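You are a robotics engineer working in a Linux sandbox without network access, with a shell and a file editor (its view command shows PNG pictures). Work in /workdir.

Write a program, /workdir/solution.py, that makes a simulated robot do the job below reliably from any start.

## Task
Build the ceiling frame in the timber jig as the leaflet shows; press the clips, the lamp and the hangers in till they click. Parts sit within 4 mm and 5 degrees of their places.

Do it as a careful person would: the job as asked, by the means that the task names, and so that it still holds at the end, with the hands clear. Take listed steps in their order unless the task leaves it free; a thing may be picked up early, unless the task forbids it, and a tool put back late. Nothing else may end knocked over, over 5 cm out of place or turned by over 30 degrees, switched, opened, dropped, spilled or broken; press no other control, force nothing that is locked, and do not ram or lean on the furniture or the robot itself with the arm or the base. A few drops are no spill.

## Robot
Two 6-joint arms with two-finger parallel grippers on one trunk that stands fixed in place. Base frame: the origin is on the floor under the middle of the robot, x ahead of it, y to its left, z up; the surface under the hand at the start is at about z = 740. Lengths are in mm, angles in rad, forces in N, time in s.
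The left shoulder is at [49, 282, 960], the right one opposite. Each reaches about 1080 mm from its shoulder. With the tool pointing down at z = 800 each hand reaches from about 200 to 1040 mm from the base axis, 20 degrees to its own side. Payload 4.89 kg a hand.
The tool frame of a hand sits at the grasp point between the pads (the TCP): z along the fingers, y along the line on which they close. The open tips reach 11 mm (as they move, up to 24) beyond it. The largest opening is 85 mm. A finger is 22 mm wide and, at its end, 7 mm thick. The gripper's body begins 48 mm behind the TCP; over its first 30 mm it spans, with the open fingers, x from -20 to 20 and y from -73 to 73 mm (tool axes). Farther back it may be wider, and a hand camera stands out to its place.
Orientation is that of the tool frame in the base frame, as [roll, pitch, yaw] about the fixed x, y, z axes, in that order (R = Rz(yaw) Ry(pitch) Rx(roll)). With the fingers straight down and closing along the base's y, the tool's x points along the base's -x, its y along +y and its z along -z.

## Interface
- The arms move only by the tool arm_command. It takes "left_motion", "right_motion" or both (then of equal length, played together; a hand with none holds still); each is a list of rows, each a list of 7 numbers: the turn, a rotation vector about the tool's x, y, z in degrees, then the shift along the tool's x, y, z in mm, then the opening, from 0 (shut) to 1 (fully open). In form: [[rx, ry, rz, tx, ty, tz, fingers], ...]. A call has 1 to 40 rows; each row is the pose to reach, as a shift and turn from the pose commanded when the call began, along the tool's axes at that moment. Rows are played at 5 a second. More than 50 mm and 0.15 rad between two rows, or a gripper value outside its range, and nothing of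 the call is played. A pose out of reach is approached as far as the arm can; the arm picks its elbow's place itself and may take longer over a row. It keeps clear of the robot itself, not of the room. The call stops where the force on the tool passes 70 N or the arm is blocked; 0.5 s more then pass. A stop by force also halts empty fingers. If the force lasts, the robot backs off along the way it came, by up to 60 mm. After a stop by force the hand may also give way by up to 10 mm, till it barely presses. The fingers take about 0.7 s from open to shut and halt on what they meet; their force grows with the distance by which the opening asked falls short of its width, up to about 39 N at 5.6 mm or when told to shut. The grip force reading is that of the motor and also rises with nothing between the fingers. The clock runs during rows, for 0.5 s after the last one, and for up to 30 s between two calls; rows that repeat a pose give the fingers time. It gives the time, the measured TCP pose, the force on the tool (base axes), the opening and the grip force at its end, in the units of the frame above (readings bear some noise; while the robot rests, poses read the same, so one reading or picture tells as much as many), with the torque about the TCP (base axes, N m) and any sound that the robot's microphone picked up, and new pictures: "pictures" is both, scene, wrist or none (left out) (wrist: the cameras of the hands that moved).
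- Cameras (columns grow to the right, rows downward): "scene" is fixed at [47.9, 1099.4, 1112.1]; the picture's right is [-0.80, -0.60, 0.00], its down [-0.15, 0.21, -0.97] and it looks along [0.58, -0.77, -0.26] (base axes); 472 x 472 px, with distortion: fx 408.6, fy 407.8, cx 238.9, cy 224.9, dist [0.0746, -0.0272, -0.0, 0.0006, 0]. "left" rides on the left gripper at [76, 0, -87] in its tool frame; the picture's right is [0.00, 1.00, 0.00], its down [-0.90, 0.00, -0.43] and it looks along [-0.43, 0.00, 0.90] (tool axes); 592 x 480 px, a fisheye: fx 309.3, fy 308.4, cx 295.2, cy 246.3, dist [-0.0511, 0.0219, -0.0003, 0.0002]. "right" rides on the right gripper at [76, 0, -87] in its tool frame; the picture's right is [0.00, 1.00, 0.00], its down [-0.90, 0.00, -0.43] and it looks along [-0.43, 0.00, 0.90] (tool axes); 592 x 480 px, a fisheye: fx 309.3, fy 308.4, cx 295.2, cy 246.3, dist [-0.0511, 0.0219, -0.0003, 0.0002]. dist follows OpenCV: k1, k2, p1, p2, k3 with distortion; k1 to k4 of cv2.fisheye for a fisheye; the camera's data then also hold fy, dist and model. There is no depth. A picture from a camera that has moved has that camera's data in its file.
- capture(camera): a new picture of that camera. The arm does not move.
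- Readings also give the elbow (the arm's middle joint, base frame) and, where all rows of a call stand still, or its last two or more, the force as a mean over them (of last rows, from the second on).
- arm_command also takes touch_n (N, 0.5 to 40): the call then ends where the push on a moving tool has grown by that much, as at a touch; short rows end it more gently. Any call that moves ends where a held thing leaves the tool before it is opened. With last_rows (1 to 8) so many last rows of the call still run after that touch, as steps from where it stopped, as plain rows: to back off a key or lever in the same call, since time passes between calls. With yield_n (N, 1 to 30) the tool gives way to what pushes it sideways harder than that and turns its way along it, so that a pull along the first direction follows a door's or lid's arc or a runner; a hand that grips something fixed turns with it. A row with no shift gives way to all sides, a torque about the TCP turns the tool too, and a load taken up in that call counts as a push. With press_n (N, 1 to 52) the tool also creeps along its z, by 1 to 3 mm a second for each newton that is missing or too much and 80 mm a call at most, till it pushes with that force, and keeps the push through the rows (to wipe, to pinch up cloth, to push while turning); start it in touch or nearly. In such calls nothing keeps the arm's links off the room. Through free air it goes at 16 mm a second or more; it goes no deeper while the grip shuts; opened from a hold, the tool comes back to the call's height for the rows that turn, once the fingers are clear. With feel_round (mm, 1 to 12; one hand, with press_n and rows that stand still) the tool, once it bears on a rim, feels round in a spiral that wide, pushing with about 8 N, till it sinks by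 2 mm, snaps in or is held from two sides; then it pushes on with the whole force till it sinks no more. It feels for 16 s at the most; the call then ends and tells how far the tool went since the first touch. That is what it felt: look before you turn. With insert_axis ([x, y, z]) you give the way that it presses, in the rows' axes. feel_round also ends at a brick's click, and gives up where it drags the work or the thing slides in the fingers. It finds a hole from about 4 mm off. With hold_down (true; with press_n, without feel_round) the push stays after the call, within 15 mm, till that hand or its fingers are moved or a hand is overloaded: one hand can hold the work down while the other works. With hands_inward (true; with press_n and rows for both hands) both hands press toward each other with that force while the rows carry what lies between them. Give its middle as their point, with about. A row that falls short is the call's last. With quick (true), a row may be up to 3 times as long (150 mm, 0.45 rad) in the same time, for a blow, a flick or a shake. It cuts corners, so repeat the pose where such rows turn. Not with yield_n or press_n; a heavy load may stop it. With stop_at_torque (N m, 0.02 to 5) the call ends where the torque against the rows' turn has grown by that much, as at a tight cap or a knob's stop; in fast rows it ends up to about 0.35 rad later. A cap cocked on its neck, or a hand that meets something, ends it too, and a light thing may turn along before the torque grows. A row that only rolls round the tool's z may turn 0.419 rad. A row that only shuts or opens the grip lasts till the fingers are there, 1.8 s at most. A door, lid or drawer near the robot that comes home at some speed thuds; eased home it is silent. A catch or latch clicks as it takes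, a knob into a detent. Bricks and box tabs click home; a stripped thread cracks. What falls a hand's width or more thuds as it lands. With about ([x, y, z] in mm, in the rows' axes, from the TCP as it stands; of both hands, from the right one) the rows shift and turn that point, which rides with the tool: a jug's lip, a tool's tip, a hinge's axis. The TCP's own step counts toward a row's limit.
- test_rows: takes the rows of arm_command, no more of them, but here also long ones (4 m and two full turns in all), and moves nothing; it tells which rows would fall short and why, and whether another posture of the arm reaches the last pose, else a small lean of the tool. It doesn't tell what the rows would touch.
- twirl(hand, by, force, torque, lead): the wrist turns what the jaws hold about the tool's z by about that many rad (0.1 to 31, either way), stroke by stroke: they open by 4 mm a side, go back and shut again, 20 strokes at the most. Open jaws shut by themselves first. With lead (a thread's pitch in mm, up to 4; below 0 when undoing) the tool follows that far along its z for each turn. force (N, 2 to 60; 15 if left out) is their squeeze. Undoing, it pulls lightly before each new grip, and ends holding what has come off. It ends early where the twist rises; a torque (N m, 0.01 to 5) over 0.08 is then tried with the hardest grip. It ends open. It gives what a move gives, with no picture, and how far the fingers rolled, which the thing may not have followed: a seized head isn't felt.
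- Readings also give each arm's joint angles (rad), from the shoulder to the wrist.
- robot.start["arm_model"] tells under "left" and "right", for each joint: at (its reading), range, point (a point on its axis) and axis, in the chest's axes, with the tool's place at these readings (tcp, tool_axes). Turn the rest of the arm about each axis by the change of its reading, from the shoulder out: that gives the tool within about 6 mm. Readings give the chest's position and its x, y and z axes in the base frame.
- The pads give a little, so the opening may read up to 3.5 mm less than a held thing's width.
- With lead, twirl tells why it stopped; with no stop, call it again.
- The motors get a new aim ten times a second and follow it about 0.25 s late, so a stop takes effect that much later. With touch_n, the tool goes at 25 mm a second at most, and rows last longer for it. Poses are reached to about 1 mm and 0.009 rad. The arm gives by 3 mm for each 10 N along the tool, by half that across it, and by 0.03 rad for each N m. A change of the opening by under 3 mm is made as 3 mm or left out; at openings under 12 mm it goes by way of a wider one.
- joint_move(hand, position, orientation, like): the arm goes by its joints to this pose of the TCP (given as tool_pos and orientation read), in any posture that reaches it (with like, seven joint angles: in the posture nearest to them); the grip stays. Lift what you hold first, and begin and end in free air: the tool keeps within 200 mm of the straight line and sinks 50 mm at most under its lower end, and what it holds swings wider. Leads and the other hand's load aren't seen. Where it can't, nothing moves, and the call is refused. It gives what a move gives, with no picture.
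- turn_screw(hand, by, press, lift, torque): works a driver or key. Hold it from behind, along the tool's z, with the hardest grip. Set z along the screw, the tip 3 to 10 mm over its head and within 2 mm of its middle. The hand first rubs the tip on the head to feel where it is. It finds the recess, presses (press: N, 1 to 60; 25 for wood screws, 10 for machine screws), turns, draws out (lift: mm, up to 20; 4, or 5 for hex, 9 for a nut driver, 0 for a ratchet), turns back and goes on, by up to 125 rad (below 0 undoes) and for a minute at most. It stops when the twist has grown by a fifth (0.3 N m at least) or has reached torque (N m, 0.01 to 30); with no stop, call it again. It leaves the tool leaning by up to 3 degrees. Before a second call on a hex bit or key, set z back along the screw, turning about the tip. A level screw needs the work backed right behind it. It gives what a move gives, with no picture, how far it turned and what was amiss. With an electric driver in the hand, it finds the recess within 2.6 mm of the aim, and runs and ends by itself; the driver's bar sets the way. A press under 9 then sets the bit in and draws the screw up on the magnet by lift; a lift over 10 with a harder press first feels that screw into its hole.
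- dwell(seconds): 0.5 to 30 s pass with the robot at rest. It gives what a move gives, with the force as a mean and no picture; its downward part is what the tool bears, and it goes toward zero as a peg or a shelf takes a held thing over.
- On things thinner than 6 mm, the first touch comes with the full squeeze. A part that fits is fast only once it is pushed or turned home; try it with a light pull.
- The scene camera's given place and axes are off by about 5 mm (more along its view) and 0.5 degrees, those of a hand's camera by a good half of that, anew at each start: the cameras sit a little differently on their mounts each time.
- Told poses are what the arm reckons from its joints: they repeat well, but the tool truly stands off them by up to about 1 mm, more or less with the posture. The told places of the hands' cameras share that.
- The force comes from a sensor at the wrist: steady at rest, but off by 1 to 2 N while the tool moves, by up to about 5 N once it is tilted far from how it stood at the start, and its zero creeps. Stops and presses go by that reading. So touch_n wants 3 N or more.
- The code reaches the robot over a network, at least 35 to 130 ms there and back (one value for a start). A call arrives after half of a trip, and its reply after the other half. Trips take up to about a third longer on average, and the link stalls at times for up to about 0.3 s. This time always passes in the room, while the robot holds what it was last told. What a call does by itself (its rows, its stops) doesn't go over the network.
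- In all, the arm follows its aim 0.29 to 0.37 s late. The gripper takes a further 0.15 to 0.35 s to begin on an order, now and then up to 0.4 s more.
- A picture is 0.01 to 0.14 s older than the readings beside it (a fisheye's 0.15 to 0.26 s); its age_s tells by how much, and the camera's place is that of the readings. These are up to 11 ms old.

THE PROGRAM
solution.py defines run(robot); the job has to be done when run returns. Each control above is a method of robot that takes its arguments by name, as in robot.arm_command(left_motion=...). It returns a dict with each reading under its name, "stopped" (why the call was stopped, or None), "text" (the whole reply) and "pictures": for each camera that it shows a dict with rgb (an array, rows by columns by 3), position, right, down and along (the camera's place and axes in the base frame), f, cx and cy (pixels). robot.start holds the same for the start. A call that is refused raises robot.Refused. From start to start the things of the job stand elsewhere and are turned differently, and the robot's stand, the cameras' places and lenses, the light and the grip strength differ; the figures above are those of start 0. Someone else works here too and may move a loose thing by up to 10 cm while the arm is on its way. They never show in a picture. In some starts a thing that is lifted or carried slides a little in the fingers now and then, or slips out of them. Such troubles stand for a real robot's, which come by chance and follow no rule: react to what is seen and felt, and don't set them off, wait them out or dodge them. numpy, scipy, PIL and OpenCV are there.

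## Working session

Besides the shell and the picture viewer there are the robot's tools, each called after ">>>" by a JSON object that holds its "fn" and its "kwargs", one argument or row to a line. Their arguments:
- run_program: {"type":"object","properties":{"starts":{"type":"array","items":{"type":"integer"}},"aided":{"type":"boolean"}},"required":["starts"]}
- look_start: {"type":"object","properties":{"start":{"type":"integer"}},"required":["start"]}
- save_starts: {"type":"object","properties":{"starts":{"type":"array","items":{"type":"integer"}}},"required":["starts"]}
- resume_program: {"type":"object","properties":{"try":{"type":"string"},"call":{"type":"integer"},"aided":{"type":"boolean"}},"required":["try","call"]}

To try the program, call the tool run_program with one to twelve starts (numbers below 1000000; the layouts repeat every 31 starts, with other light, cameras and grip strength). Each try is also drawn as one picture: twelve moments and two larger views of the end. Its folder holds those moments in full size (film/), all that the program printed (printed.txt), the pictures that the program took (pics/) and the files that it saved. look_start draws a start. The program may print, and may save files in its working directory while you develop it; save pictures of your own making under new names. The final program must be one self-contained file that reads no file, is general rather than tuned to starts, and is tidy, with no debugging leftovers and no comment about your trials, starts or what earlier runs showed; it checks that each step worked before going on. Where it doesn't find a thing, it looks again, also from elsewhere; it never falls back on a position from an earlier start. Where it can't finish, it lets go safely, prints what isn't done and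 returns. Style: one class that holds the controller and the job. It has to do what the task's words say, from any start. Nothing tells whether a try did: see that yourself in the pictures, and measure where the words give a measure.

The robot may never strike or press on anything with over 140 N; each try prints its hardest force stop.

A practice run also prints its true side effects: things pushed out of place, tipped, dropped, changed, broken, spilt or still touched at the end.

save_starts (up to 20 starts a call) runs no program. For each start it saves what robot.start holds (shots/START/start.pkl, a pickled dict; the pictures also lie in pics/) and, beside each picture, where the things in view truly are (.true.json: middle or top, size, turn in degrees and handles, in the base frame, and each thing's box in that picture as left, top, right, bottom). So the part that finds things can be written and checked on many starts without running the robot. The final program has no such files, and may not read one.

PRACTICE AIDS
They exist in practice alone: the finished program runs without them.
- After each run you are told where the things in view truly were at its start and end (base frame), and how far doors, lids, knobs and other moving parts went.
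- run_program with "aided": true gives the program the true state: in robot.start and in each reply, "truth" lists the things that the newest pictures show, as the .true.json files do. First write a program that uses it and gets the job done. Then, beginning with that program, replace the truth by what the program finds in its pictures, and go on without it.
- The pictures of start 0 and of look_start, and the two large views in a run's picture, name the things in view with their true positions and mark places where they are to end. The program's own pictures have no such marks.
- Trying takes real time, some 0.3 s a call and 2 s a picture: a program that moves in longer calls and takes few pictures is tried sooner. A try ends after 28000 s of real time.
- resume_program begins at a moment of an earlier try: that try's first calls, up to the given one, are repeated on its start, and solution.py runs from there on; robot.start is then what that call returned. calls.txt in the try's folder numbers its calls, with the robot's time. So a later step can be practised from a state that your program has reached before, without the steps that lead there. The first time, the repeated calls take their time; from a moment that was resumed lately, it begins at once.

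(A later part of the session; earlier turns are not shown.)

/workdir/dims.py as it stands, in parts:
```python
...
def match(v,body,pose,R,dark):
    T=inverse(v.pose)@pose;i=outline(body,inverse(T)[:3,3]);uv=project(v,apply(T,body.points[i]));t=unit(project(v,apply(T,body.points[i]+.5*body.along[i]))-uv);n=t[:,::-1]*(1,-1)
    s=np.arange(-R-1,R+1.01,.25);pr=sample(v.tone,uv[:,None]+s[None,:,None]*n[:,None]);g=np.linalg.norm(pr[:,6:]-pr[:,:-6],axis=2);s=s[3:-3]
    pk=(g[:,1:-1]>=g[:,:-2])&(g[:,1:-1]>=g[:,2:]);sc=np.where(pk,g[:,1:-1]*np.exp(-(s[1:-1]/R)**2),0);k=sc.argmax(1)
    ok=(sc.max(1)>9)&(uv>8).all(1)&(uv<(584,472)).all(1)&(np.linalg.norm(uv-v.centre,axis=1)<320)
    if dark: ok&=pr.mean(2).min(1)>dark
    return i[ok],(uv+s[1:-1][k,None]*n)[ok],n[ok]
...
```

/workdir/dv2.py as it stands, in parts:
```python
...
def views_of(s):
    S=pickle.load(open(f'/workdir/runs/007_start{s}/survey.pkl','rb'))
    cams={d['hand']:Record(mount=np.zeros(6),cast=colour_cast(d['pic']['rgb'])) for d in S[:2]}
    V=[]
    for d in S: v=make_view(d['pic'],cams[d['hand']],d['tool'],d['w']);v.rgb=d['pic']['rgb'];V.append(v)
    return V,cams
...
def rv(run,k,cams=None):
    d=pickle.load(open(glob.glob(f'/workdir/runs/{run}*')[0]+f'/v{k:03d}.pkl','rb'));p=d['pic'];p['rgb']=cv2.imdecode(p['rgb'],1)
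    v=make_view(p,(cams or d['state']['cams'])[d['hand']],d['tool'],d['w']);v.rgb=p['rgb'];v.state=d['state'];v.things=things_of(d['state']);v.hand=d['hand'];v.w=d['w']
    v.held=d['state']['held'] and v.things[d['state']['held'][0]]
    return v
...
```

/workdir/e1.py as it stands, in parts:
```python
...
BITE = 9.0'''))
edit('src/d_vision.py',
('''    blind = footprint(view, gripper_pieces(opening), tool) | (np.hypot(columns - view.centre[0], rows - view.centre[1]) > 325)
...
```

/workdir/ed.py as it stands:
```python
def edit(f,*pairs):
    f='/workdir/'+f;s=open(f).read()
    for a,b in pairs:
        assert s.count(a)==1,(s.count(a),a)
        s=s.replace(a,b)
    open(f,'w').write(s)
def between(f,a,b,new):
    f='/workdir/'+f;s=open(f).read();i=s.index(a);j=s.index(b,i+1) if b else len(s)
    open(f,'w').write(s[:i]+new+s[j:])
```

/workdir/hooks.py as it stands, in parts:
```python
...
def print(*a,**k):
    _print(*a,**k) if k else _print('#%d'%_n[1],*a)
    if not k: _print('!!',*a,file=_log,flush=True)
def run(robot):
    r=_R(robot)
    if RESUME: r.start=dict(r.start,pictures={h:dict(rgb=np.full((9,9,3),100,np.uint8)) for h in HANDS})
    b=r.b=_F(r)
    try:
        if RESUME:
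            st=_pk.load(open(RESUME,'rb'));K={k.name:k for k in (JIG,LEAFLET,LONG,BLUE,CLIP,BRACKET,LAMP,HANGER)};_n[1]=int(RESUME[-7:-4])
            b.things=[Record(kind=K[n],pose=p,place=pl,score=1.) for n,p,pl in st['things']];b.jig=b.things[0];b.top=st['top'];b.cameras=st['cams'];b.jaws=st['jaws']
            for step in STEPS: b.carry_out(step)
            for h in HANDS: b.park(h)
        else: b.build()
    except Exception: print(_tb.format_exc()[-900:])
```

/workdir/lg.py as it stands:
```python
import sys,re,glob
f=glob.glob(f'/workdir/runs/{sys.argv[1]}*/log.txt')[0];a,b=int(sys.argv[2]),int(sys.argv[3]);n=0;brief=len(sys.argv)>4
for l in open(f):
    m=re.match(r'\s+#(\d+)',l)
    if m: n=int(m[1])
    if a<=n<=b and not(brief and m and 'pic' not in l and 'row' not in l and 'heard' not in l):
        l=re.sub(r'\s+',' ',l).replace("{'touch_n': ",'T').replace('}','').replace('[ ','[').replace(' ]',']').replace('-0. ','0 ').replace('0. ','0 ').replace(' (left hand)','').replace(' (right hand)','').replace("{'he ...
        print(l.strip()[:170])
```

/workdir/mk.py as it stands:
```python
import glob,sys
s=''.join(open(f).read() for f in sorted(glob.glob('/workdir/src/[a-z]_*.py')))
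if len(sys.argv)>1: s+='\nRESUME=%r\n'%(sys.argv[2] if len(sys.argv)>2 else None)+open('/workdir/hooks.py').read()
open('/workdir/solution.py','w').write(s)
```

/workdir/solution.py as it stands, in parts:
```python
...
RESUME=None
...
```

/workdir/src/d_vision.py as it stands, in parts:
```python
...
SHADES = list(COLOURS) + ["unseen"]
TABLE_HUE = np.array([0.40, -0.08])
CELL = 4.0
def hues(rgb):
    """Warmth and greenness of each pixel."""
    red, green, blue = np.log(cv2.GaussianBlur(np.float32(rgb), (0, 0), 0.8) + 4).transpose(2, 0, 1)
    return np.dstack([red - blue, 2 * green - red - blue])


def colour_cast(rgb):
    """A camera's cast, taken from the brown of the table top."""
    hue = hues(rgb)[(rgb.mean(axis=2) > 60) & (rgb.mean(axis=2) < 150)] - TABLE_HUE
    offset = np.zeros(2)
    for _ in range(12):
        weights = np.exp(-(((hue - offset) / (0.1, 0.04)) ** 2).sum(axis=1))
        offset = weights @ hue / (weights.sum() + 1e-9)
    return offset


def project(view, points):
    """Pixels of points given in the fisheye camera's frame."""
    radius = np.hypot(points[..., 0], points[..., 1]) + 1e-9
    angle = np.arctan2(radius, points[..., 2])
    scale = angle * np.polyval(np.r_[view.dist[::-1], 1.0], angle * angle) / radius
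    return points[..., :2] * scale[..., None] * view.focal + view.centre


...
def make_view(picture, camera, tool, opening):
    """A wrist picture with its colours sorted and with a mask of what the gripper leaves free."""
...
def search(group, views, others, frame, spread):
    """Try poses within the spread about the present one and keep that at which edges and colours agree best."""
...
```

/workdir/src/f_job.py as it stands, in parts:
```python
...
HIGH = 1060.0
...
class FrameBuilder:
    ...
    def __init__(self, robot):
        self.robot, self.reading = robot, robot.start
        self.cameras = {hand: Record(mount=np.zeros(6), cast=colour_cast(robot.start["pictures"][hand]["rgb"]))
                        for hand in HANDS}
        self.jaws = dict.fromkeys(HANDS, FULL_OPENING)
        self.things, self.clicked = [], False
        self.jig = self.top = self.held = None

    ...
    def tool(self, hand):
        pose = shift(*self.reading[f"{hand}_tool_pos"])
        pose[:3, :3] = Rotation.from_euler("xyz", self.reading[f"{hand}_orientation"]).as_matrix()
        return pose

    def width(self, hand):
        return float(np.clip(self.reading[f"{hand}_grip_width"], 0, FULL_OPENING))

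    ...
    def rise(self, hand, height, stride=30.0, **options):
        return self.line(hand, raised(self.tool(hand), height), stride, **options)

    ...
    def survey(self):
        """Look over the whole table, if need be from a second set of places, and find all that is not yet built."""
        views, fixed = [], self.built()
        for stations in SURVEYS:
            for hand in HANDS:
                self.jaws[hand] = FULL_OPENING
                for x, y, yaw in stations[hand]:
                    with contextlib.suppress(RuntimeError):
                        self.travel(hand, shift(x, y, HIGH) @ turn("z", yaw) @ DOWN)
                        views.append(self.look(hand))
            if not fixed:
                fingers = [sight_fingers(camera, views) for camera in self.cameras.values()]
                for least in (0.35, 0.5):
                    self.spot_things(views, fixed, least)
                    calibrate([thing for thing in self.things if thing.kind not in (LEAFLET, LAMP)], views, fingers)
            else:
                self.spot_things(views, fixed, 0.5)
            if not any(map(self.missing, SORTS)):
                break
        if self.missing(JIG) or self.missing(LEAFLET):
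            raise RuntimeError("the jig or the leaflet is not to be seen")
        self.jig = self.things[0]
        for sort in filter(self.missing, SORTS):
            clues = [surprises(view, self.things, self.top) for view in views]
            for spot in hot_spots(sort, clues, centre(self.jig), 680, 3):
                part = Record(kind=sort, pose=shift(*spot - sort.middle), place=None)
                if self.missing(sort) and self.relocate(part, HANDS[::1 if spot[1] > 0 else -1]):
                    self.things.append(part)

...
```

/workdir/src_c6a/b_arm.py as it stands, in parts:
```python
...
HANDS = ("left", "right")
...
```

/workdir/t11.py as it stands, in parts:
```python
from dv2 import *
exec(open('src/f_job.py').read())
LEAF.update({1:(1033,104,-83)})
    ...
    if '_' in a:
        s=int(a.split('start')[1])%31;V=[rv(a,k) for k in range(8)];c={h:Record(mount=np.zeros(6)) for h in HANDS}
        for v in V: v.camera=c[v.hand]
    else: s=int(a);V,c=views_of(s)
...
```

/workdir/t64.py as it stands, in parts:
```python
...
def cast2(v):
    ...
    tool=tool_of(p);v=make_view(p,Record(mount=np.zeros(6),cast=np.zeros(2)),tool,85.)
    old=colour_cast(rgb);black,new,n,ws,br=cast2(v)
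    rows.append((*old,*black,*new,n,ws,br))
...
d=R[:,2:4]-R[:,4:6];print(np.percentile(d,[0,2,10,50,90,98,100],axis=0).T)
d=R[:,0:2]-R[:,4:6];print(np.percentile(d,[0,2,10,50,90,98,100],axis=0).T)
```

```bash
cd /workdir && export OMP_NUM_THREADS=1 OPENBLAS_NUM_THREADS=1 && python - <<'EOF'
from ed import *
between('src/d_vision.py','def colour_cast(rgb):','def project(','''def colour_cast(view):
    """A camera's cast: roughly from the black of the gripper, then from the brown of the table top."""
    rgb = view.tone ** 2 / 256
    hue, brightness = hues(rgb), rgb.mean(axis=2)
    offset = np.median(hue[view.lit > view.free], axis=0) - GRIPPER_HUE
    hue = hue[(view.free > 0) & (brightness > 45) & (brightness < 150)] - TABLE_HUE
    for _ in range(12):
        weights = np.exp(-(((hue - offset) / (0.1, 0.04)) ** 2).sum(axis=1))
        offset = (weights @ hue + offset) / (weights.sum() + 1)
    return offset


''')
edit('src/d_vision.py',('TABLE_HUE = np.array([0.40, -0.08])','TABLE_HUE, GRIPPER_HUE = np.array([0.40, -0.08]), np.array([0.15, 0.01])'))
edit('src/f_job.py',('''        self.cameras = {hand: Record(mount=np.zeros(6), cast=colour_cast(robot.start["pictures"][hand]["rgb"]))
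                        for hand in HANDS}
''','''        self.cameras = {hand: Record(mount=np.zeros(6), cast=np.zeros(2)) for hand in HANDS}
'''),
('''        try:
            for hand in HANDS:
                self.rise(hand, HIGH - self.tool(hand)[2, 3])
''','''        try:
            for hand, camera in self.cameras.items():
                picture = self.robot.start["pictures"][hand]
                camera.cast = colour_cast(make_view(picture, camera, self.tool(hand), self.width(hand)))
                self.rise(hand, HIGH - self.tool(hand)[2, 3])
'''))
edit('hooks.py',("    if RESUME: r.start=dict(r.start,pictures={h:dict(rgb=np.full((9,9,3),100,np.uint8)) for h in HANDS})\n",""))
edit('dv2.py',("cams={d['hand']:Record(mount=np.zeros(6),cast=colour_cast(d['pic']['rgb'])) for d in S[:2]}","cams={d['hand']:Record(mount=np.zeros(6),cast=colour_cast(make_view(d['pic'],Record(mount=np.zeros(6),cast=np.zeros(2)),d['tool'],d['w']))) for d in S[:2]}"))
s=open('t64.py').read().replace('old=colour_cast(rgb)','old=colour_cast(v)').replace('black,new,n,ws,br=cast2(v)','black,new,n,ws,br=cast2(v);black=np.median(hues(v.tone**2/256)[v.lit>v.free],axis=0)')
open('t64.py','w').write(s)
EOF
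python - < t64.py
```

```text
110
[[  -0.07   -0.06   -0.02    0.05    0.11    0.15    0.25]
 [  -0.04   -0.02    0.      0.02    0.04    0.05    0.06]
 [   0.04    0.06    0.11    0.19    0.27    0.32    0.44]
 [  -0.04   -0.01    0.01    0.03    0.05    0.07    0.07]
 [  -0.08   -0.06   -0.01    0.05    0.1     0.16    0.25]
 [  -0.04   -0.02    0.      0.02    0.04    0.05    0.06]
 [3752.   3960.14 4239.6  5631.   7270.6  8159.88 8481.  ]
 [ 708.71  904.55 1143.4  1566.21 2112.22 2580.35 3001.22]
 [  60.28   69.97   77.41   85.54   97.71  106.23  112.66]]
[[ 0.1   0.11  0.12  0.14  0.16  0.18  0.2 ]
 [-0.    0.    0.01  0.01  0.02  0.02  0.02]]
[[-0.01 -0.   -0.    0.    0.01  0.01  0.01]
 [-0.   -0.   -0.    0.    0.    0.    0.01]]
```

```bash
cd /workdir && export OMP_NUM_THREADS=1 OPENBLAS_NUM_THREADS=1 && python - <<'EOF'
s=open('t11.py').read()
s=s.replace("""V=[rv(a,k) for k in range(8)];c={h:Record(mount=np.zeros(6)) for h in HANDS}
        for v in V: v.camera=c[v.hand]""","""c={h:Record(mount=np.zeros(6),cast=colour_cast(rv(a,k))) for h,k in zip(HANDS,(0,4))};V=[rv(a,k,c) for k in range(8)]""")
open('t11.py','w').write(s)
EOF
python - 018_start105 018_start152 018_start110 018_start111 018_start113 018_start116 < t11.py; for r in 152 110 113 116; do echo $r; grep -h "survey\|!!\|==" runs/018_start$r/log.txt | cut -c1-150; done
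```

```text
018_start105 59s leae58 1.2
018_start152 55s 0.9
018_start110 51s 0.7
018_start111 50s 0.7
018_start113 53s 0.6
018_start116 54s 1.0
152
   survey [('jig', 784, 200, 0.79), ('leaf', 1110, 176, 0.77), ('blue', 712, 628, 0.87), ('blue', 769, -56, 0.83), ('long', 785, 512, 0.77), ('long', 
== long channel direct left cost 3.7 from [784.5 512.2 753.5] to [714.2 200.1 752. ] tilt 15,15
== long channel direct left cost 4.4 from [804.1 408.7 753.5] to [854.2 199.8 752. ] tilt 15,15
== blue-ended channel direct left cost 2.0 from [711.9 627.6 753.5] to [784.4 275.  779. ] tilt 0,0
== blue-ended channel direct left cost 2.1 from [769.1 -55.5 753.5] to [784. 125. 779.] tilt 0,0
== cross clip direct right cost 2.4 from [ 813.2 -333.5  759.9] to [714.  125.1 767.8] tilt 0,0
== cross clip direct left cost 2.4 from [ 705.8 -170.7  759.9] to [854.4 274.8 767.8] tilt 0,0
== cross clip direct left cost 3.1 from [ 653.9 -320.5  759.8] to [714.4 275.1 767.8] tilt 15,15
== cross clip direct right cost 4.2 from [ 898.4 -349.5  759.9] to [854.  124.8 767.8] tilt 30,30
== lamp bracket direct right cost 3.7 from [ 904.3 -196.9  752.8] to [784.2 200.  769.8] tilt 15,15
== spot lamp RELAY right cost 13.2 from [1016.3 -106.3  766.6] to [649.9 -42.6 762.4] tilt 37,37
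== spot lamp direct right cost 4.9 from [680.  -60.  766.6] to [784.2 200.  760. ] tilt 38,45
== ceiling hanger RELAY left cost 9.4 from [1081.9  581.3  756. ] to [739.9 -38.1 756. ] tilt 30,30
== ceiling hanger direct right cost 4.9 from [710. -90. 756.] to [784.  125.  792.3] tilt 45,45
== ceiling hanger RELAY right cost 26.4 from [1035.9 -220.2  756. ] to [650.   29.9 756. ] tilt 21,21
== ceiling hanger direct left cost 4.9 from [650. -30. 756.] to [784.4 275.  792.3] tilt 45,45
!! ceiling hanger: the part is not where it was; looking again
== ceiling hanger direct right cost 5.2 from [732.3 -67.  756. ] to [784.4 275.  792.3] tilt 45,45
110
   survey [('jig', 685, 149, 0.8), ('leaf', 970, 173, 0.76), ('blue', 687, 651, 0.83), ('blue', 647, -85, 0.83), ('long', 630, 373, 0.76), ('long', 68
== long channel direct left cost 3.8 from [682.6 473.9 753.5] to [755.  149.1 752. ] tilt 15,15
== long channel direct left cost 4.0 from [629.6 372.5 753.5] to [615.  149.5 752. ] tilt 15,15
== blue-ended channel direct left cost 2.0 from [646.6 -85.  753.5] to [684.8  74.3 779. ] tilt 0,0
!! blue-ended channel: the part slipped out of the fingers; looking again
== blue-ended channel direct left cost 2.9 from [647.3 -87.3 753.6] to [684.8  74.3 779. ] tilt 3,0
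== blue-ended channel direct left cost 2.0 from [687.1 651.3 753.5] to [685.2 224.3 779. ] tilt 0,0
!! blue-ended channel: the part slipped out of the fingers; looking again
== blue-ended channel direct left cost 2.0 from [687.4 651.6 753.5] to [685.2 224.3 779. ] tilt 0,0
== cross clip direct right cost 2.2 from [ 772.2 -296.1  759.8] to [614.8  74.5 767.8] tilt 0,0
== cross clip direct right cost 2.4 from [ 618.7 -344.2  759.8] to [615.2 224.5 767.8] tilt 0,0
== cross clip direct left cost 2.5 from [ 527.  -207.2  759.9] to [755.2 224.1 767.8] tilt 0,0
== cross clip direct right cost 2.8 from [518.9  75.5 759.8] to [754.8  74.1 767.8] tilt 15,15
== lamp bracket direct right cost 2.3 from [ 845.6 -161.6  752.8] to [685.  149.3 769.8] tilt 0,0
== spot lamp direct right cost 5.2 from [ 709.4 -409.9  766.6] to [685.  149.3 760. ] tilt 38,45
== ceiling hanger direct right cost 4.9 from [ 647.2 -224.2  756. ] to [684.8  74.3 792.3] tilt 45,45
== ceiling hanger RELAY left cost 7.1 from [949.4 618.6 756. ] to [ 530.1 -150.   756. ] tilt 0,0
== ceiling hanger direct right cost 4.9 from [ 590. -150.  756.] to [685.2 224.3 792.3] tilt 45,45
113
   survey [('jig', 785, 149, 0.8), ('leaf', 1122, 193, 0.78), ('blue', 738, -73, 0.85), ('blue', 737, 636, 0.82), ('long', 833, 458, 0.76), ('long', 7
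== long channel direct left cost 4.3 from [833.2 457.7 753.5] to [715.4 149.5 752. ] tilt 15,15
== long channel direct left cost 4.2 from [768.6 365.3 753.5] to [855.4 149.2 752. ] tilt 15,15
== blue-ended channel direct left cost 2.0 from [737.1 635.9 753.5] to [785.6 224.4 779. ] tilt 0,0
== blue-ended channel direct left cost 3.1 from [738.2 -72.8 753.5] to [785.3  74.4 779. ] tilt 0,0
== cross clip direct right cost 2.3 from [ 709.7 -176.   759.9] to [715.3  74.5 767.8] tilt 0,0
== cross clip direct left cost 2.4 from [ 618.4 -259.8  759.8] to [715.6 224.5 767.8] tilt 0,0
== cross clip direct right cost 2.9 from [ 818.4 -183.6  759.8] to [855.3  74.2 767.8] tilt 15,15
== cross clip direct right cost 6.7 from [ 937.5 -230.9  759.8] to [855.6 224.2 767.8] tilt 45,45
== lamp bracket direct right cost 3.5 from [ 749.8 -368.7  752.8] to [785.4 149.4 769.8] tilt 15,15
== spot lamp direct right cost 5.0 from [ 734.2 -269.4  766.6] to [785.4 149.4 760. ] tilt 38,45
== ceiling hanger RELAY left cost 9.4 from [1023.5  574.9  756. ] to [ 658.1 -120.1  756. ] tilt 30,30
== ceiling hanger direct right cost 4.9 from [ 710. -150.  756.] to [785.3  74.4 792.3] tilt 45,45
== ceiling hanger RELAY right cost 12.7 from [923.6 -23.7 756. ] to [ 658.1 -120.1  756. ] tilt 15,15
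== ceiling hanger direct right cost 4.9 from [ 710. -150.  756.] to [785.6 224.4 792.3] tilt 45,45
116
   survey [('jig', 784, 150, 0.78), ('leaf', 1098, 82, 0.72), ('blue', 826, -394, 0.81), ('blue', 742, 647, 0.81), ('long', 746, 464, 0.75), ('long', 
== long channel direct left cost 4.0 from [807.9 363.6 753.5] to [713.8 150.1 752. ] tilt 15,15
== long channel direct left cost 4.3 from [745.5 463.8 753.5] to [853.8 150.5 752. ] tilt 15,15
== blue-ended channel direct left cost 2.0 from [742.4 647.1 753.5] to [783.6 225.3 779. ] tilt 0,0
== blue-ended channel direct right cost 2.1 from [ 825.7 -393.7  753.5] to [784.   75.3 779. ] tilt 0,0
== cross clip direct left cost 2.3 from [679.5 -73.2 759.8] to [853.6 225.5 767.8] tilt 0,0
!! cross clip: the part is not where it was; looking again
== cross clip direct right cost 2.3 from [ 766.2 -115.6  759.8] to [714.   75.1 767.8] tilt 0,0
== cross clip direct left cost 2.3 from [ 632.4 -136.6  759.9] to [853.6 225.5 767.8] tilt 0,0
== cross clip direct right cost 2.8 from [ 691.7 -231.   759.8] to [713.6 225.1 767.8] tilt 15,15
== cross clip direct right cost 2.9 from [ 642.7 -379.9  759.8] to [854.   75.5 767.8] tilt 15,15
== lamp bracket direct right cost 3.6 from [ 936.7 -228.9  752.8] to [783.8 150.3 769.8] tilt 15,15
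== spot lamp direct left cost 6.2 from [ 885.6 -130.5  766.6] to [783.8 150.3 760. ] tilt 38,45
== ceiling hanger direct left cost 5.0 from [898.6 674.6 756. ] to [784.   75.3 792.3] tilt 45,45
!! ceiling hanger: the part slipped out of the fingers; looking again
== ceiling hanger direct left cost 5.0 from [808.3 407.3 756. ] to [784.   75.3 792.3] tilt 45,45
== ceiling hanger RELAY right cost 10.8 from [879.2 -37.5 756. ] to [680.1 -98.1 756. ] tilt 0,0
== ceiling hanger direct right cost 5.0 from [ 710. -150.  756.] to [783.6 225.3 792.3] tilt 45,45
```

```bash
cd /workdir && python mk.py dev && python -c "import solution" && rm -f log.txt
```

```text
(no output)
```

>>> {"fn": "run_program", "kwargs": {
  "starts": [105,117,119,115,118,94],
  "aided": true
}}

```text
start 105: the program ran to its end; ended at 638 s after 290 calls; force stops 0; side effects: none; picture: runs/019_start105/film.png
truly, at the start (base frame, mm): long channel middle [683.0, 285.0, 753.0], turned 1.0 degrees; blue-ended channel middle [779.0, 556.0, 753.0], turned 9.0 degrees; long channel middle [828.0, 393.0, 753.0], turned -11.0 degrees; blue-ended channel middle [697.0, -181.0, 753.0], turned -3.0 degrees; lamp bracket middle [817.0, -324.0, 753.0], turned -103.0 degrees; cross clip middle [607.0, -265.0, 760.0], turned -90.0 degrees; cross clip middle [618.0, -452.0, 760.0], turned 88.0 degrees; ceiling hanger middle [1019.0, 387.0, 756.0], turned -11.0 degrees; cross clip middle [694.0, -323.0, 760.0], turned -35.0 degrees; cross clip middle [732.0, -491.0, 760.0], turned 178.0 degrees; ceiling hanger middle [917.0, -197.0, 756.0], turned -100.0 degrees; spot lamp middle [949.0, -359.0, 767.0], turned -53.0 degrees
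truly, at the end (base frame, mm): long channel middle [805.0, 51.0, 765.0], turned -90.0 degrees; blue-ended channel middle [736.0, 125.0, 792.0], turned 0.0 degrees; long channel middle [666.0, 50.0, 765.0], turned -90.0 degrees; blue-ended channel middle [735.0, -25.0, 792.0], turned 0.0 degrees; lamp bracket middle [736.0, 51.0, 783.0], turned 90.0 degrees; cross clip middle [805.0, -24.0, 788.0], turned -90.0 degrees; cross clip middle [805.0, 126.0, 788.0], turned -90.0 degrees; ceiling hanger middle [736.0, 125.0, 852.0], turned 180.0 degrees; cross clip middle [666.0, 125.0, 788.0], turned -90.0 degrees; cross clip middle [665.0, -25.0, 788.0], turned -90.0 degrees; ceiling hanger middle [735.0, -25.0, 852.0], turned -180.0 degrees; spot lamp middle [736.0, 51.0, 795.0], turned -165.0 degrees
#248 ceiling hanger: the part is not where it was; looking again

start 117: the program ran to its end; ended at 570 s after 275 calls; force stops 0; side effects: none; picture: runs/019_start117/film.png
truly, at the start (base frame, mm): long channel middle [758.0, 359.0, 753.0], turned -2.0 degrees; blue-ended channel middle [742.0, 655.0, 753.0], turned -124.0 degrees; long channel middle [983.0, 588.0, 753.0], turned -68.0 degrees; blue-ended channel middle [703.0, -48.0, 753.0], turned -6.0 degrees; lamp bracket middle [840.0, -215.0, 753.0], turned -89.0 degrees; cross clip middle [667.0, -325.0, 760.0], turned 114.0 degrees; cross clip middle [645.0, -193.0, 760.0], turned 33.0 degrees; ceiling hanger middle [852.0, 474.0, 756.0], turned 77.0 degrees; cross clip middle [738.0, -179.0, 760.0], turned -86.0 degrees; cross clip middle [849.0, -329.0, 760.0], turned 95.0 degrees; ceiling hanger middle [1020.0, -139.0, 756.0], turned -177.0 degrees; spot lamp middle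 [896.0, -45.0, 767.0], turned 42.0 degrees
truly, at the end (base frame, mm): long channel middle [715.0, 150.0, 765.0], turned 90.0 degrees; blue-ended channel middle [785.0, 226.0, 792.0], turned 180.0 degrees; long channel middle [855.0, 150.0, 765.0], turned -90.0 degrees; blue-ended channel middle [786.0, 75.0, 792.0], turned 0.0 degrees; lamp bracket middle [786.0, 151.0, 783.0], turned -90.0 degrees; cross clip middle [855.0, 75.0, 788.0], turned 90.0 degrees; cross clip middle [855.0, 225.0, 788.0], turned 90.0 degrees; ceiling hanger middle [786.0, 75.0, 852.0], turned 180.0 degrees; cross clip middle [715.0, 75.0, 788.0], turned -90.0 degrees; cross clip middle [715.0, 225.0, 788.0], turned 90.0 degrees; ceiling hanger middle [785.0, 226.0, 852.0], turned 179.0 degrees; spot lamp middle [786.0, 151.0, 795.0], turned -135.0 degrees
#23 long channel: the part is not where it was; looking again

start 119: the program ran to its end; ended at 603 s after 272 calls; force stops 0; side effects: none; picture: runs/019_start119/film.png
truly, at the start (base frame, mm): long channel middle [720.0, 372.0, 753.0], turned -1.0 degrees; blue-ended channel middle [689.0, 683.0, 753.0], turned 1.0 degrees; long channel middle [735.0, 501.0, 753.0], turned 159.0 degrees; blue-ended channel middle [663.0, -69.0, 753.0], turned -4.0 degrees; lamp bracket middle [804.0, -191.0, 753.0], turned -73.0 degrees; cross clip middle [587.0, -166.0, 760.0], turned -105.0 degrees; cross clip middle [591.0, -319.0, 760.0], turned 138.0 degrees; ceiling hanger middle [989.0, 543.0, 756.0], turned 47.0 degrees; cross clip middle [690.0, -199.0, 760.0], turned -81.0 degrees; cross clip middle [735.0, -361.0, 760.0], turned -119.0 degrees; ceiling hanger middle [969.0, -174.0, 756.0],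 turned 18.0 degrees; spot lamp middle [877.0, -329.0, 767.0], turned 91.0 degrees
truly, at the end (base frame, mm): long channel middle [805.0, 150.0, 765.0], turned -90.0 degrees; blue-ended channel middle [735.0, 75.0, 792.0], turned 0.0 degrees; long channel middle [665.0, 150.0, 765.0], turned -90.0 degrees; blue-ended channel middle [734.0, 226.0, 792.0], turned 0.0 degrees; lamp bracket middle [736.0, 150.0, 783.0], turned 90.0 degrees; cross clip middle [805.0, 75.0, 788.0], turned -90.0 degrees; cross clip middle [665.0, 225.0, 788.0], turned 90.0 degrees; ceiling hanger middle [735.0, 75.0, 852.0], turned 180.0 degrees; cross clip middle [805.0, 225.0, 788.0], turned -90.0 degrees; cross clip middle [665.0, 75.0, 788.0], turned -90.0 degrees; ceiling hanger middle [734.0, 226.0, 852.0], turned 180.0 degrees; spot lamp middle [736.0, 150.0, 795.0], turned -148.0 degrees
#93 cross clip: the part slipped out of the fingers; looking again

start 115: the program ran to its end; ended at 589 s after 264 calls; force stops 0; side effects: none; picture: runs/019_start115/film.png
truly, at the start (base frame, mm): long channel middle [824.0, 225.0, 753.0], turned 4.0 degrees; blue-ended channel middle [862.0, 531.0, 753.0], turned 0.0 degrees; long channel middle [770.0, 314.0, 753.0], turned 1.0 degrees; blue-ended channel middle [743.0, -210.0, 753.0], turned 1.0 degrees; lamp bracket middle [908.0, -321.0, 753.0], turned -25.0 degrees; cross clip middle [655.0, -488.0, 760.0], turned 53.0 degrees; cross clip middle [834.0, -426.0, 760.0], turned -1.0 degrees; ceiling hanger middle [1055.0, 343.0, 756.0], turned -6.0 degrees; cross clip middle [640.0, -324.0, 760.0], turned 32.0 degrees; cross clip middle [968.0, -474.0, 760.0], turned 27.0 degrees; ceiling hanger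 middle [1070.0, -249.0, 756.0], turned 179.0 degrees; spot lamp middle [748.0, -328.0, 767.0], turned 25.0 degrees
truly, at the end (base frame, mm): long channel middle [855.0, 0.0, 765.0], turned -90.0 degrees; blue-ended channel middle [784.0, 75.0, 792.0], turned 0.0 degrees; long channel middle [716.0, 0.0, 765.0], turned -90.0 degrees; blue-ended channel middle [785.0, -75.0, 792.0], turned 0.0 degrees; lamp bracket middle [786.0, 0.0, 783.0], turned 90.0 degrees; cross clip middle [716.0, 75.0, 788.0], turned 90.0 degrees; cross clip middle [715.0, -75.0, 788.0], turned -90.0 degrees; ceiling hanger middle [785.0, -75.0, 852.0], turned 180.0 degrees; cross clip middle [855.0, -75.0, 788.0], turned 90.0 degrees; cross clip middle [855.0, 75.0, 788.0], turned 90.0 degrees; ceiling hanger middle [784.0, 75.0, 852.0], turned -180.0 degrees; spot lamp middle [786.0, 0.0, 795.0], turned 162.0 degrees
#181 spot lamp: the part is not where it was; looking again

start 118: the program ran to its end; ended at 626 s after 280 calls; force stops 0; side effects: none; picture: runs/019_start118/film.png
truly, at the start (base frame, mm): long channel middle [807.0, 356.0, 753.0], turned 15.0 degrees; blue-ended channel middle [850.0, 495.0, 753.0], turned -15.0 degrees; long channel middle [841.0, 624.0, 753.0], turned 3.0 degrees; blue-ended channel middle [780.0, -113.0, 753.0], turned -7.0 degrees; lamp bracket middle [1031.0, -312.0, 753.0], turned -117.0 degrees; cross clip middle [684.0, -253.0, 760.0], turned -175.0 degrees; cross clip middle [750.0, -419.0, 760.0], turned -157.0 degrees; ceiling hanger middle [974.0, 314.0, 756.0], turned -92.0 degrees; cross clip middle [814.0, -224.0, 760.0], turned 33.0 degrees; cross clip middle [806.0, -311.0, 760.0], turned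 -178.0 degrees; ceiling hanger middle [882.0, -395.0, 756.0], turned -73.0 degrees; spot lamp middle [976.0, -437.0, 767.0], turned -146.0 degrees
truly, at the end (base frame, mm): long channel middle [766.0, 100.0, 765.0], turned -90.0 degrees; blue-ended channel middle [836.0, 174.0, 792.0], turned 0.0 degrees; long channel middle [906.0, 100.0, 765.0], turned -90.0 degrees; blue-ended channel middle [836.0, 25.0, 792.0], turned 0.0 degrees; lamp bracket middle [836.0, 100.0, 783.0], turned -90.0 degrees; cross clip middle [766.0, 175.0, 788.0], turned -90.0 degrees; cross clip middle [766.0, 25.0, 788.0], turned -90.0 degrees; ceiling hanger middle [836.0, 174.0, 852.0], turned -180.0 degrees; cross clip middle [906.0, 25.0, 788.0], turned 90.0 degrees; cross clip middle [906.0, 175.0, 788.0], turned -90.0 degrees; ceiling hanger middle [836.0, 25.0, 852.0], turned -180.0 degrees; spot lamp middle [836.0, 100.0, 795.0], turned -169.0 degrees
#23 long channel: the part is not where it was; looking again

start 94: the program ran to its end; ended at 628 s after 267 calls; force stops 0; side effects: none; picture: runs/019_start94/film.png
truly, at the start (base frame, mm): long channel middle [647.0, 329.0, 753.0], turned -4.0 degrees; blue-ended channel middle [755.0, 585.0, 753.0], turned -75.0 degrees; long channel middle [956.0, 499.0, 753.0], turned 67.0 degrees; blue-ended channel middle [648.0, -114.0, 753.0], turned -1.0 degrees; lamp bracket middle [932.0, -263.0, 753.0], turned -50.0 degrees; cross clip middle [647.0, -430.0, 760.0], turned 69.0 degrees; cross clip middle [532.0, -366.0, 760.0], turned 36.0 degrees; ceiling hanger middle [611.0, 638.0, 756.0], turned -1.0 degrees; cross clip middle [649.0, -224.0, 760.0], turned -162.0 degrees; cross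 clip middle [946.0, -378.0, 760.0], turned 160.0 degrees; ceiling hanger middle [836.0, -147.0, 756.0], turned -75.0 degrees; spot lamp middle [540.0, -237.0, 767.0], turned -118.0 degrees; leaflet middle [1033.0, 104.0, 873.0], turned -83.0 degrees
truly, at the end (base frame, mm): long channel middle [615.0, 100.0, 765.0], turned 90.0 degrees; blue-ended channel middle [684.0, 25.0, 792.0], turned 0.0 degrees; long channel middle [755.0, 100.0, 765.0], turned -90.0 degrees; blue-ended channel middle [685.0, 175.0, 792.0], turned 0.0 degrees; lamp bracket middle [685.0, 100.0, 783.0], turned 90.0 degrees; cross clip middle [755.0, 25.0, 788.0], turned 90.0 degrees; cross clip middle [756.0, 175.0, 788.0], turned 90.0 degrees; ceiling hanger middle [684.0, 25.0, 852.0], turned -180.0 degrees; cross clip middle [615.0, 25.0, 788.0], turned -90.0 degrees; cross clip middle [615.0, 175.0, 788.0], turned 90.0 degrees; ceiling hanger middle [685.0, 175.0, 852.0], turned -180.0 degrees; spot lamp middle [685.0, 100.0, 795.0], turned -133.0 degrees
#79 blue-ended channel: the part is not where it was; looking again
#200 spot lamp: the part is not where it was; looking again
```

```bash
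cd /workdir && cat > st.py <<'EOF'
import sys,glob,re,collections,numpy as np
np.set_printoptions(precision=2,suppress=True,linewidth=200)
H=collections.Counter();S=collections.defaultdict(list);T=collections.defaultdict(collections.Counter);C=collections.defaultdict(list);F=collections.defaultdict(list)
for a in sys.argv[1:]:
  for f in sorted(glob.glob(f'/workdir/runs/{a}*/log.txt')):
    kind=None;n=0;call=0
    for l in open(f):
        m=re.match(r'\s+#(\d+)',l)
        if m: call=int(m[1])
        if l.startswith('=='): kind=' '.join(l.split()[1:3]);n=0
        m=re.search(r"'heard': (.*)}",l)
        if m: H[kind,m[1][:70]]+=1
        m=re.search(r"F \[(.*?)\]",l)
        if m: F[kind].append(np.linalg.norm(np.array(m[1].split(),float)))
        if '* touch' in l: n+=1
        m=re.search(r'\* (seated|close) \[(.*?)\] (\S+)',l)
        if m:
            v=np.r_[np.array(m[2].split(),float),float(m[3])]
            if m[1]=='seated':
                S[kind].append(v);T[kind][n]+=1
                if n>2 or abs(v[:6]).max()>2.2: print(f[14:27],call,kind,n,v)
            else: C[kind].append(v[-1])
for k,v in H.items(): print(k,v)
for k,v in S.items():
    v=np.array(v);print(k,len(v),'max',abs(v[:,[0,1,5]]).max(0),'edges',np.percentile(v[:,6],[0,5,50]),dict(T[k]),'close',np.percentile(C[k],[0,10,50]),'F',round(max(F[k])))
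EOF
python st.py 016 017 018 019
```

```text
016_start76/l 92 long channel 4 [-0.   -0.6  -0.   -0.    0.   -0.2   0.87]
016_start83/l 44 long channel 3 [ 0.1   0.6   0.    0.    0.   -0.    0.95]
016_start91/l 65 long channel 9 [-0.    0.4  -0.   -0.    0.    0.2   0.83]
017_start64/l 58 long channel 7 [-0.5  -1.1  -0.    0.    0.   -0.1   0.92]
017_start77/l 44 long channel 3 [ 0.3  -0.4  -0.    0.   -0.    0.    0.89]
017_start77/l 67 long channel 3 [-0.4  -0.4  -0.   -0.   -0.    0.    0.88]
017_start78/l 57 long channel 3 [ 0.1  -0.4  -0.   -0.    0.   -0.    0.94]
017_start81/l 44 long channel 3 [ 0.    0.3  -0.   -0.   -0.   -0.    0.91]
017_start81/l 67 long channel 3 [-0.2   0.2  -0.   -0.   -0.    0.2   0.94]
017_start81/l 253 spot lamp 4 [ 1.9   0.3   0.    0.   -0.   -0.    0.72]
017_start89/l 60 long channel 3 [ 0.1   0.2   0.    0.   -0.    0.1   0.93]
018_start110/ 51 long channel 5 [-0.1   0.7  -0.   -0.   -0.   -0.    0.84]
018_start110/ 74 long channel 3 [-0.3   0.4  -0.    0.    0.   -0.    0.94]
018_start113/ 44 long channel 3 [ 0.2  -0.   -0.    0.   -0.    0.    0.94]
018_start116/ 44 long channel 3 [-0.   -0.1  -0.   -0.    0.   -0.3   0.99]
018_start152/ 44 long channel 3 [ 0.3  -0.2  -0.    0.   -0.    0.    0.92]
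019_start105/ 44 long channel 3 [ 0.4 -0.3  0.  -0.  -0.  -0.2  0.9]
019_start105/ 67 long channel 3 [-0.6  -0.2  -0.    0.    0.   -0.    0.95]
019_start117/ 54 long channel 3 [ 0.    0.1   0.    0.   -0.    0.2   0.94]
019_start118/ 54 long channel 3 [ 0.    0.5   0.    0.    0.   -0.    0.97]
019_start118/ 77 long channel 3 [ 0.5  -0.   -0.   -0.    0.   -0.1   0.95]
019_start94/l 44 long channel 3 [ 0.1   0.3  -0.   -0.   -0.   -0.3   0.96]
('cross clip', "'snap'") 88
('spot lamp', "'snap'") 21
('ceiling hanger', "'snap'") 42
('ceiling hanger', "'thud'") 1
('cross clip', "'thud'") 1
long channel 45 max [0.6 1.1 0.3] edges [0.83 0.87 0.94] {1: 21, 4: 1, 3: 17, 9: 1, 7: 1, 5: 1, 2: 3} close [0.61 0.89 0.99] F 10
blue-ended channel 44 max [0.9 0.8 0.3] edges [0.91 0.91 0.94] {1: 44} close [0.61 0.95 0.96] F 7
cross clip 88 max [0.6 0.7 0.4] edges [0.78 0.9  0.97] {1: 88} close [0.07 0.91 0.95] F 30
lamp bracket 22 max [0.6 0.8 0.5] edges [0.66 0.71 0.83] {1: 22} close [0.77 0.79 0.84] F 5
spot lamp 21 max [1.9 1.  0. ] edges [0.51 0.58 0.66] {1: 20, 4: 1} close [0.53 0.58 0.64] F 26
ceiling hanger 42 max [1.8 1.  0.4] edges [0.62 0.64 0.77] {1: 42} close [0.12 0.79 0.87] F 40
```

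```bash
cd /workdir && python lg.py 019_start105 21 68 | cut -c1-150; echo; python lg.py 016_start91 28 66 b | cut -c1-150
```

```text
#21 t76 r 13 [399.9 -620.5 1060.4] F [1. 0.7 0.1] w 85.2
#22 t79 l 14 [826.3 392.5 823.8] F [0.1 0.6 0.2] w 85.2
#23 pic 8
* close [0.2 -1. 0.7 0 0 0.1] 0.99 1.02
#24 t81 l 1 [827.2 394.9 812.6] F [-0.1 0.1 0.5] w 85.2
#25 t83 l 5 T6 [827.2 393.8 767.7] F [0.2 0.4 0.5] w 85.2
#26 t85 l 1 [827.2 393.8 767.9] F [-0.1 0.5 0.9] w 60.0
#27 t86 l 2 [827.2 393.7 817.4] F [0.3 0 -2.] w 60.0
#28 pic 9
inhand [-0.3 0 -1.1 0.1 -0.2 -0.] e0.78
HELD true [2.8 -0.5 14.2] mine [0.9 0 13.5] tilt 0 0 yaw -11.0 -11
#29 t92 l 18 [666.9 52.2 816.3] F [0.4 -0.1 -2.] w 60.0
#30 pic 10
inhand [0.2 -1.6 0.6 0.2 0.1 -0.1] e0.73
HELD true [2.5 -1. 14.1] mine [1.1 -1.6 14.1] tilt 0 0 yaw -90.0 -90
fit jig [-1.5 1.2 1.1 0 0 0.] e0.78 c0.80 sh0.24
#31 t94 l 1 [666.2 54.5 809.1] F [0.4 -0.1 -1.7] w 60.0
#32 t95 l 3 T6 [666.8 54. 796.6] F [0.3 0 -1.6] w 60.0
#33 t97 l 8 T6 [666.5 52.9 784.7] F [0.6 -3.5 -0.9] w 60.0 row 7: touch
* touch [0 -1.1 4.2]
#34 t98 l 4 T13 [666.6 52.9 784.5] F [-0.8 -3. 0.] w 60.0 row 4: touch
* touch [0.1 -1.1 4.]
#35 t100 l 5 [666.2 54.5 805.8] F [0.1 0 -2.6] w 60.0
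#36 t102 l 3 [667.8 53. 818.2] F [0.1 -0.1 -2.8] w 60.0
#37 pic 11
inhand [0.1 0 -0.3 0.1 2.1 -0.] e0.80
HELD true [1.8 -0.9 14.2] mine [1.4 -1.6 13.7] tilt 2 2 yaw -90.0 -90
fit jig [-1.6 0.9 1.2 0 -0.1 0.] e0.80 c0.82 sh0.25
#38 t104 l 2 [666.8 51. 808.4] F [0.2 0.1 -2.] w 60.0
#39 t105 l 3 T6 [666.1 51.5 797.] F [0.2 -0.2 -1.9] w 60.0
#40 t107 l 8 T6 [666.4 51.2 779.5] F [0.5 0 0.3] w 60.0 row 8: touch
* touch [0.1 -0.1 -0.8]
#41 t108 l 1 [666.4 51.1 779.5] F [0.3 -0.4 -0.2] w 70.4
#42 t110 l 2 [665.8 51.2 834.2] F [0.4 -0.3 -0.6] w 70.4
#43 t111 l 2 [665.8 51.1 834.3] F [0.2 -0.5 -0.9] w 70.4
#44 pic 12
fit jig [-1.8 1. 1.1 0 -0.1 0.] e0.75 c0.68 sh0.52
fit long c [0.4 -0.3 0 0 0 -0.2] e0.90 c0.98 sh0.82
* seated [0.4 -0.3 0 0 0 -0.2] 0.9
== long channel direct left cost 3.5 from [684.1 285.7 753.5] to [806.4 50.1 752.] tilt 15,15
#45 t116 l 18 [680.8 285.8 822.5] F [0.1 0.2 0.] w 84.4
#46 pic 13
* close [-0.6 0.7 0.4 0 0 -0.] 0.98 1.01
#47 t118 l 1 [681.4 284.8 812.8] F [0.1 0.3 0.6] w 84.4
#48 t121 l 5 T6 [682.1 285.2 768.1] F [0.2 0.2 0.7] w 84.4
#49 t122 l 1 [682.1 285.2 768.3] F [0.5 0.1 0.4] w 60.0
#50 t124 l 2 [682.5 285.5 817.7] F [0.4 0.1 -1.8] w 60.0
#51 pic 14
inhand [-0.2 0.1 -0.8 0.1 -0.1 -0.3] e0.77
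HELD true [3.3 -0.5 14.3] mine [1.1 0 14.1] tilt 0 0 yaw 1.0 -179
#52 t130 l 23 [806.3 52.5 817.8] F [0.2 0 -2.2] w 60.0
#53 pic 15
inhand [0 -1.6 0 0 0 -0.] e0.81
HELD true [3.3 -0.3 14.4] mine [1.1 -1.6 14.1] tilt 0 0 yaw -90.0 90
fit jig [-2.1 0.9 0.8 0 0 0.1] e0.75 c0.78 sh0.54
#54 t132 l 1 [805.7 53.3 808.3] F [0 -0.1 -2.2] w 60.0
#55 t133 l 3 T6 [806.6 53.9 797.3] F [0.1 -0.1 -1.9] w 60.0
#56 t135 l 8 T6 [805.8 52. 784.9] F [0.2 -0.2 -1.8] w 60.0 row 7: touch
* touch [-0.1 -1.5 4.6]
#57 t137 l 4 T13 [806.3 52.1 784.6] F [1.1 -2.5 -0.7] w 60.0 row 4: touch
* touch [0.4 -1.4 4.3]
#58 t138 l 5 [805.2 54.7 806.2] F [0.3 -0.1 -3.] w 60.0
#59 t140 l 3 [808.2 52.5 817.7] F [0 0.3 -2.6] w 60.0
#60 pic 16
inhand [0.2 0.1 -0.4 0.1 2.3 0.] e0.82
HELD true [2.3 -0.3 14.6] mine [1.4 -1.5 13.7] tilt 2 2 yaw -90.0 90
fit jig [-2. 0.8 1.1 0 0 0.1] e0.78 c0.79 sh0.53
#61 t142 l 1 [805.8 51.1 808.4] F [0.1 -0.4 -2.3] w 60.0
#62 t143 l 3 T6 [805.9 51. 796.8] F [0.1 -0.5 -1.9] w 60.0
#63 t145 l 8 T6 [806.2 50.8 780.3] F [0.4 0 -1.] w 60.0 row 8: touch
* touch [0.3 -0.3 0.2]
#64 t147 l 1 [806.2 50.8 780.3] F [0.3 0 0.1] w 70.4
#65 t148 l 2 [805.8 51.2 834.6] F [0.1 -0.2 -1.2] w 70.4
#66 t149 l 2 [805.8 51.1 834.7] F [0 -0.3 -1.] w 70.4
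#67 pic 17
fit jig [-1.6 0.9 0.3 -0.1 0 0.] e0.60 c0.65 sh0.63
fit long c [-0.6 -0.2 0 0 0 -0.] e0.95 c0.99 sh0.84
* seated [-0.6 -0.2 0 0 0 -0.] 0.95
== blue-ended channel direct left cost 2.0 from [780.4 557.6 753.5] to [736.5 125.2 779.] tilt 0,0
#68 t156 l 18 [780.7 557.8 819.3] F [0.2 0 0.] w 84.4

#28 pic 9
inhand [-0.2 0 -1. 0.2 0.1 0.] e0.83
HELD true [3.4 0.2 13.8] mine [1.3 0 13.5] tilt 0 0 yaw 0.0 0
#30 pic 10
inhand [0.3 1.9 0.4 -0.1 0 0.1] e0.75
HELD true [2.8 0.3 13.9] mine [1.6 1.8 13.9] tilt 0 0 yaw 90.0 90
fit jig [-0.7 0.3 0.2 0 0 0.1] e0.80 c0.78 sh0.21
#33 t98 l 8 T6 [716.2 196.3 788.2] F [-0.1 0.3 -1.4] w 59.8 row 6: touch
* touch [1. -0.2 8.6]
#34 t99 l 5 T13 [715.8 198.3 784.2] F [-0.1 2.8 -1.] w 59.8 row 5: touch
* touch [0.6 1.8 4.6]
#37 pic 11
inhand [-0.2 -0.4 -0.4 -0.1 2. 0.2] e0.69
HELD true [3.7 -0.6 14.2] mine [1.5 1.4 13.5] tilt 2 2 yaw 90.0 90
fit jig [-0.6 0.2 0.5 0 0 -0.1] e0.83 c0.78 sh0.21
#40 t108 l 8 T6 [714.3 197.1 784.8] F [0.7 2.6 0.1] w 59.8 row 8: touch
* touch [-0.5 1.1 5.5]
#41 t109 l 4 T13 [714.8 197. 784.6] F [-0.7 2. 1.5] w 59.8 row 4: touch
* touch [0 1. 5.3]
#44 pic 12
inhand [-0.1 0.2 -0.2 0 2.1 -0.] e0.79
HELD true [3. 0.3 13.2] mine [1.6 1.7 13.1] tilt 2 2 yaw 91.0 90
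fit jig [-0.7 0.2 0.4 0 0 -0.1] e0.84 c0.82 sh0.21
#47 t117 l 8 T6 [717.2 196.7 788.4] F [0.2 3.1 0.6] w 59.8 row 5: touch
* touch [0.3 1.1 9.6]
#48 t118 l 5 T13 [716.9 196.1 786.8] F [-0.3 0.8 -2.1] w 59.8 row 4: touch
* touch [0 0.5 8.]
#51 pic 13
inhand [-0.1 0 0.4 -0.1 1.8 0.1] e0.70
HELD true [3. -0.5 13.1] mine [1.5 1.7 13.5] tilt 2 2 yaw 90.0 90
fit jig [-0.9 0.1 0.3 0 0 -0.] e0.82 c0.78 sh0.21
#54 t126 l 8 T6 [712.7 195.4 788.9] F [0 3.4 -0.8] w 59.8 row 5: touch
* touch [-0.1 0.4 10.]
#55 t127 l 6 T13 [713.5 196.4 783.6] F [0 3.7 1.] w 59.8 row 6: touch
* touch [0.7 1.4 4.7]
#58 pic 14
inhand [0.1 -0.6 -0.4 0 1.8 0.1] e0.79
HELD true [3.2 -0.4 13.4] mine [1.7 1.2 13.] tilt 1 2 yaw 90.0 90
fit jig [-0.6 -0.1 0.4 0 0 -0.1] e0.83 c0.79 sh0.22
#61 t136 l 8 T6 [714.9 196.7 778.8] F [-0.2 0.7 -0.3] w 59.8 row 8: touch
* touch [0.4 0 0.2]
#65 pic 15
fit jig [-0.7 0 0.3 0 0 -0.1] e0.74 c0.61 sh0.49
fit long c [0 0.4 0 0 0 0.2] e0.83 c0.97 sh0.80
* seated [0 0.4 0 0 0 0.2] 0.83
== long channel direct left cost 4.2 from [803.9 413.2 753.5] to [854. 197.9 752.] tilt 15,15
```

```bash
cd /workdir && cat held.py; python - <<'EOF'
import glob,re,collections,numpy as np
np.set_printoptions(precision=2,suppress=True,linewidth=200)
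D=collections.defaultdict(list)
for f in sorted(glob.glob('/workdir/runs/01[6-9]*/log.txt')):
    for l in open(f):
        if l.startswith('=='): w=l.split();kind=w[1]+' '+w[2]+' '+w[3]+' '+w[4];tilt=w[-1];n=0
        m=re.search(r'HELD true \[(.*?)\] mine \[(.*?)\]',l)
        if m:
            d=np.array(m[1].split(),float)-np.array(m[2].split(),float)
            if n<2 and 'direct' in kind and abs(d).max()<6: D[kind,n].append(d)
            n+=1
for k,v in sorted(D.items()): print(k,len(v),np.mean(v,0),np.std(v,0))
EOF
```

```text
import sys,re,glob,numpy as np
for run in sys.argv[1:]:
    f=glob.glob(f'/workdir/runs/{run}*/log.txt')[0];print('=====',run);cur=None;n=0;first=None
    for l in open(f):
        m=re.match(r'\s+#(\d+)',l)
        if m: n=int(m[1])
        if l.startswith('=='): cur=l[3:10];first=None
        if l.startswith('!!'): print(n,l.strip()[:90])
        m=re.search(r'HELD true \[(.*?)\] mine \[(.*?)\] tilt (\S+) (\S+) yaw (\S+) (\S+)',l)
        if m:
            a,b=[np.array(m[i].split(),float) for i in (1,2)];t=float(m[3]),float(m[4]);dy=(float(m[5])-float(m[6])+90)%180-90
            if first is None: first=a
            if np.abs(a-b).max()>2.2 or np.abs(a-first).max()>2.8 or abs(t[0]-t[1])>2.5: print(n,cur,'moved',(a-first).round(1),'err',(b-a).round(1),'tilt',t,'dyaw',dy)
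            first=aTraceback (most recent call last):
  File "<stdin>", line 6, in <module>
IndexError: list index out of range
```

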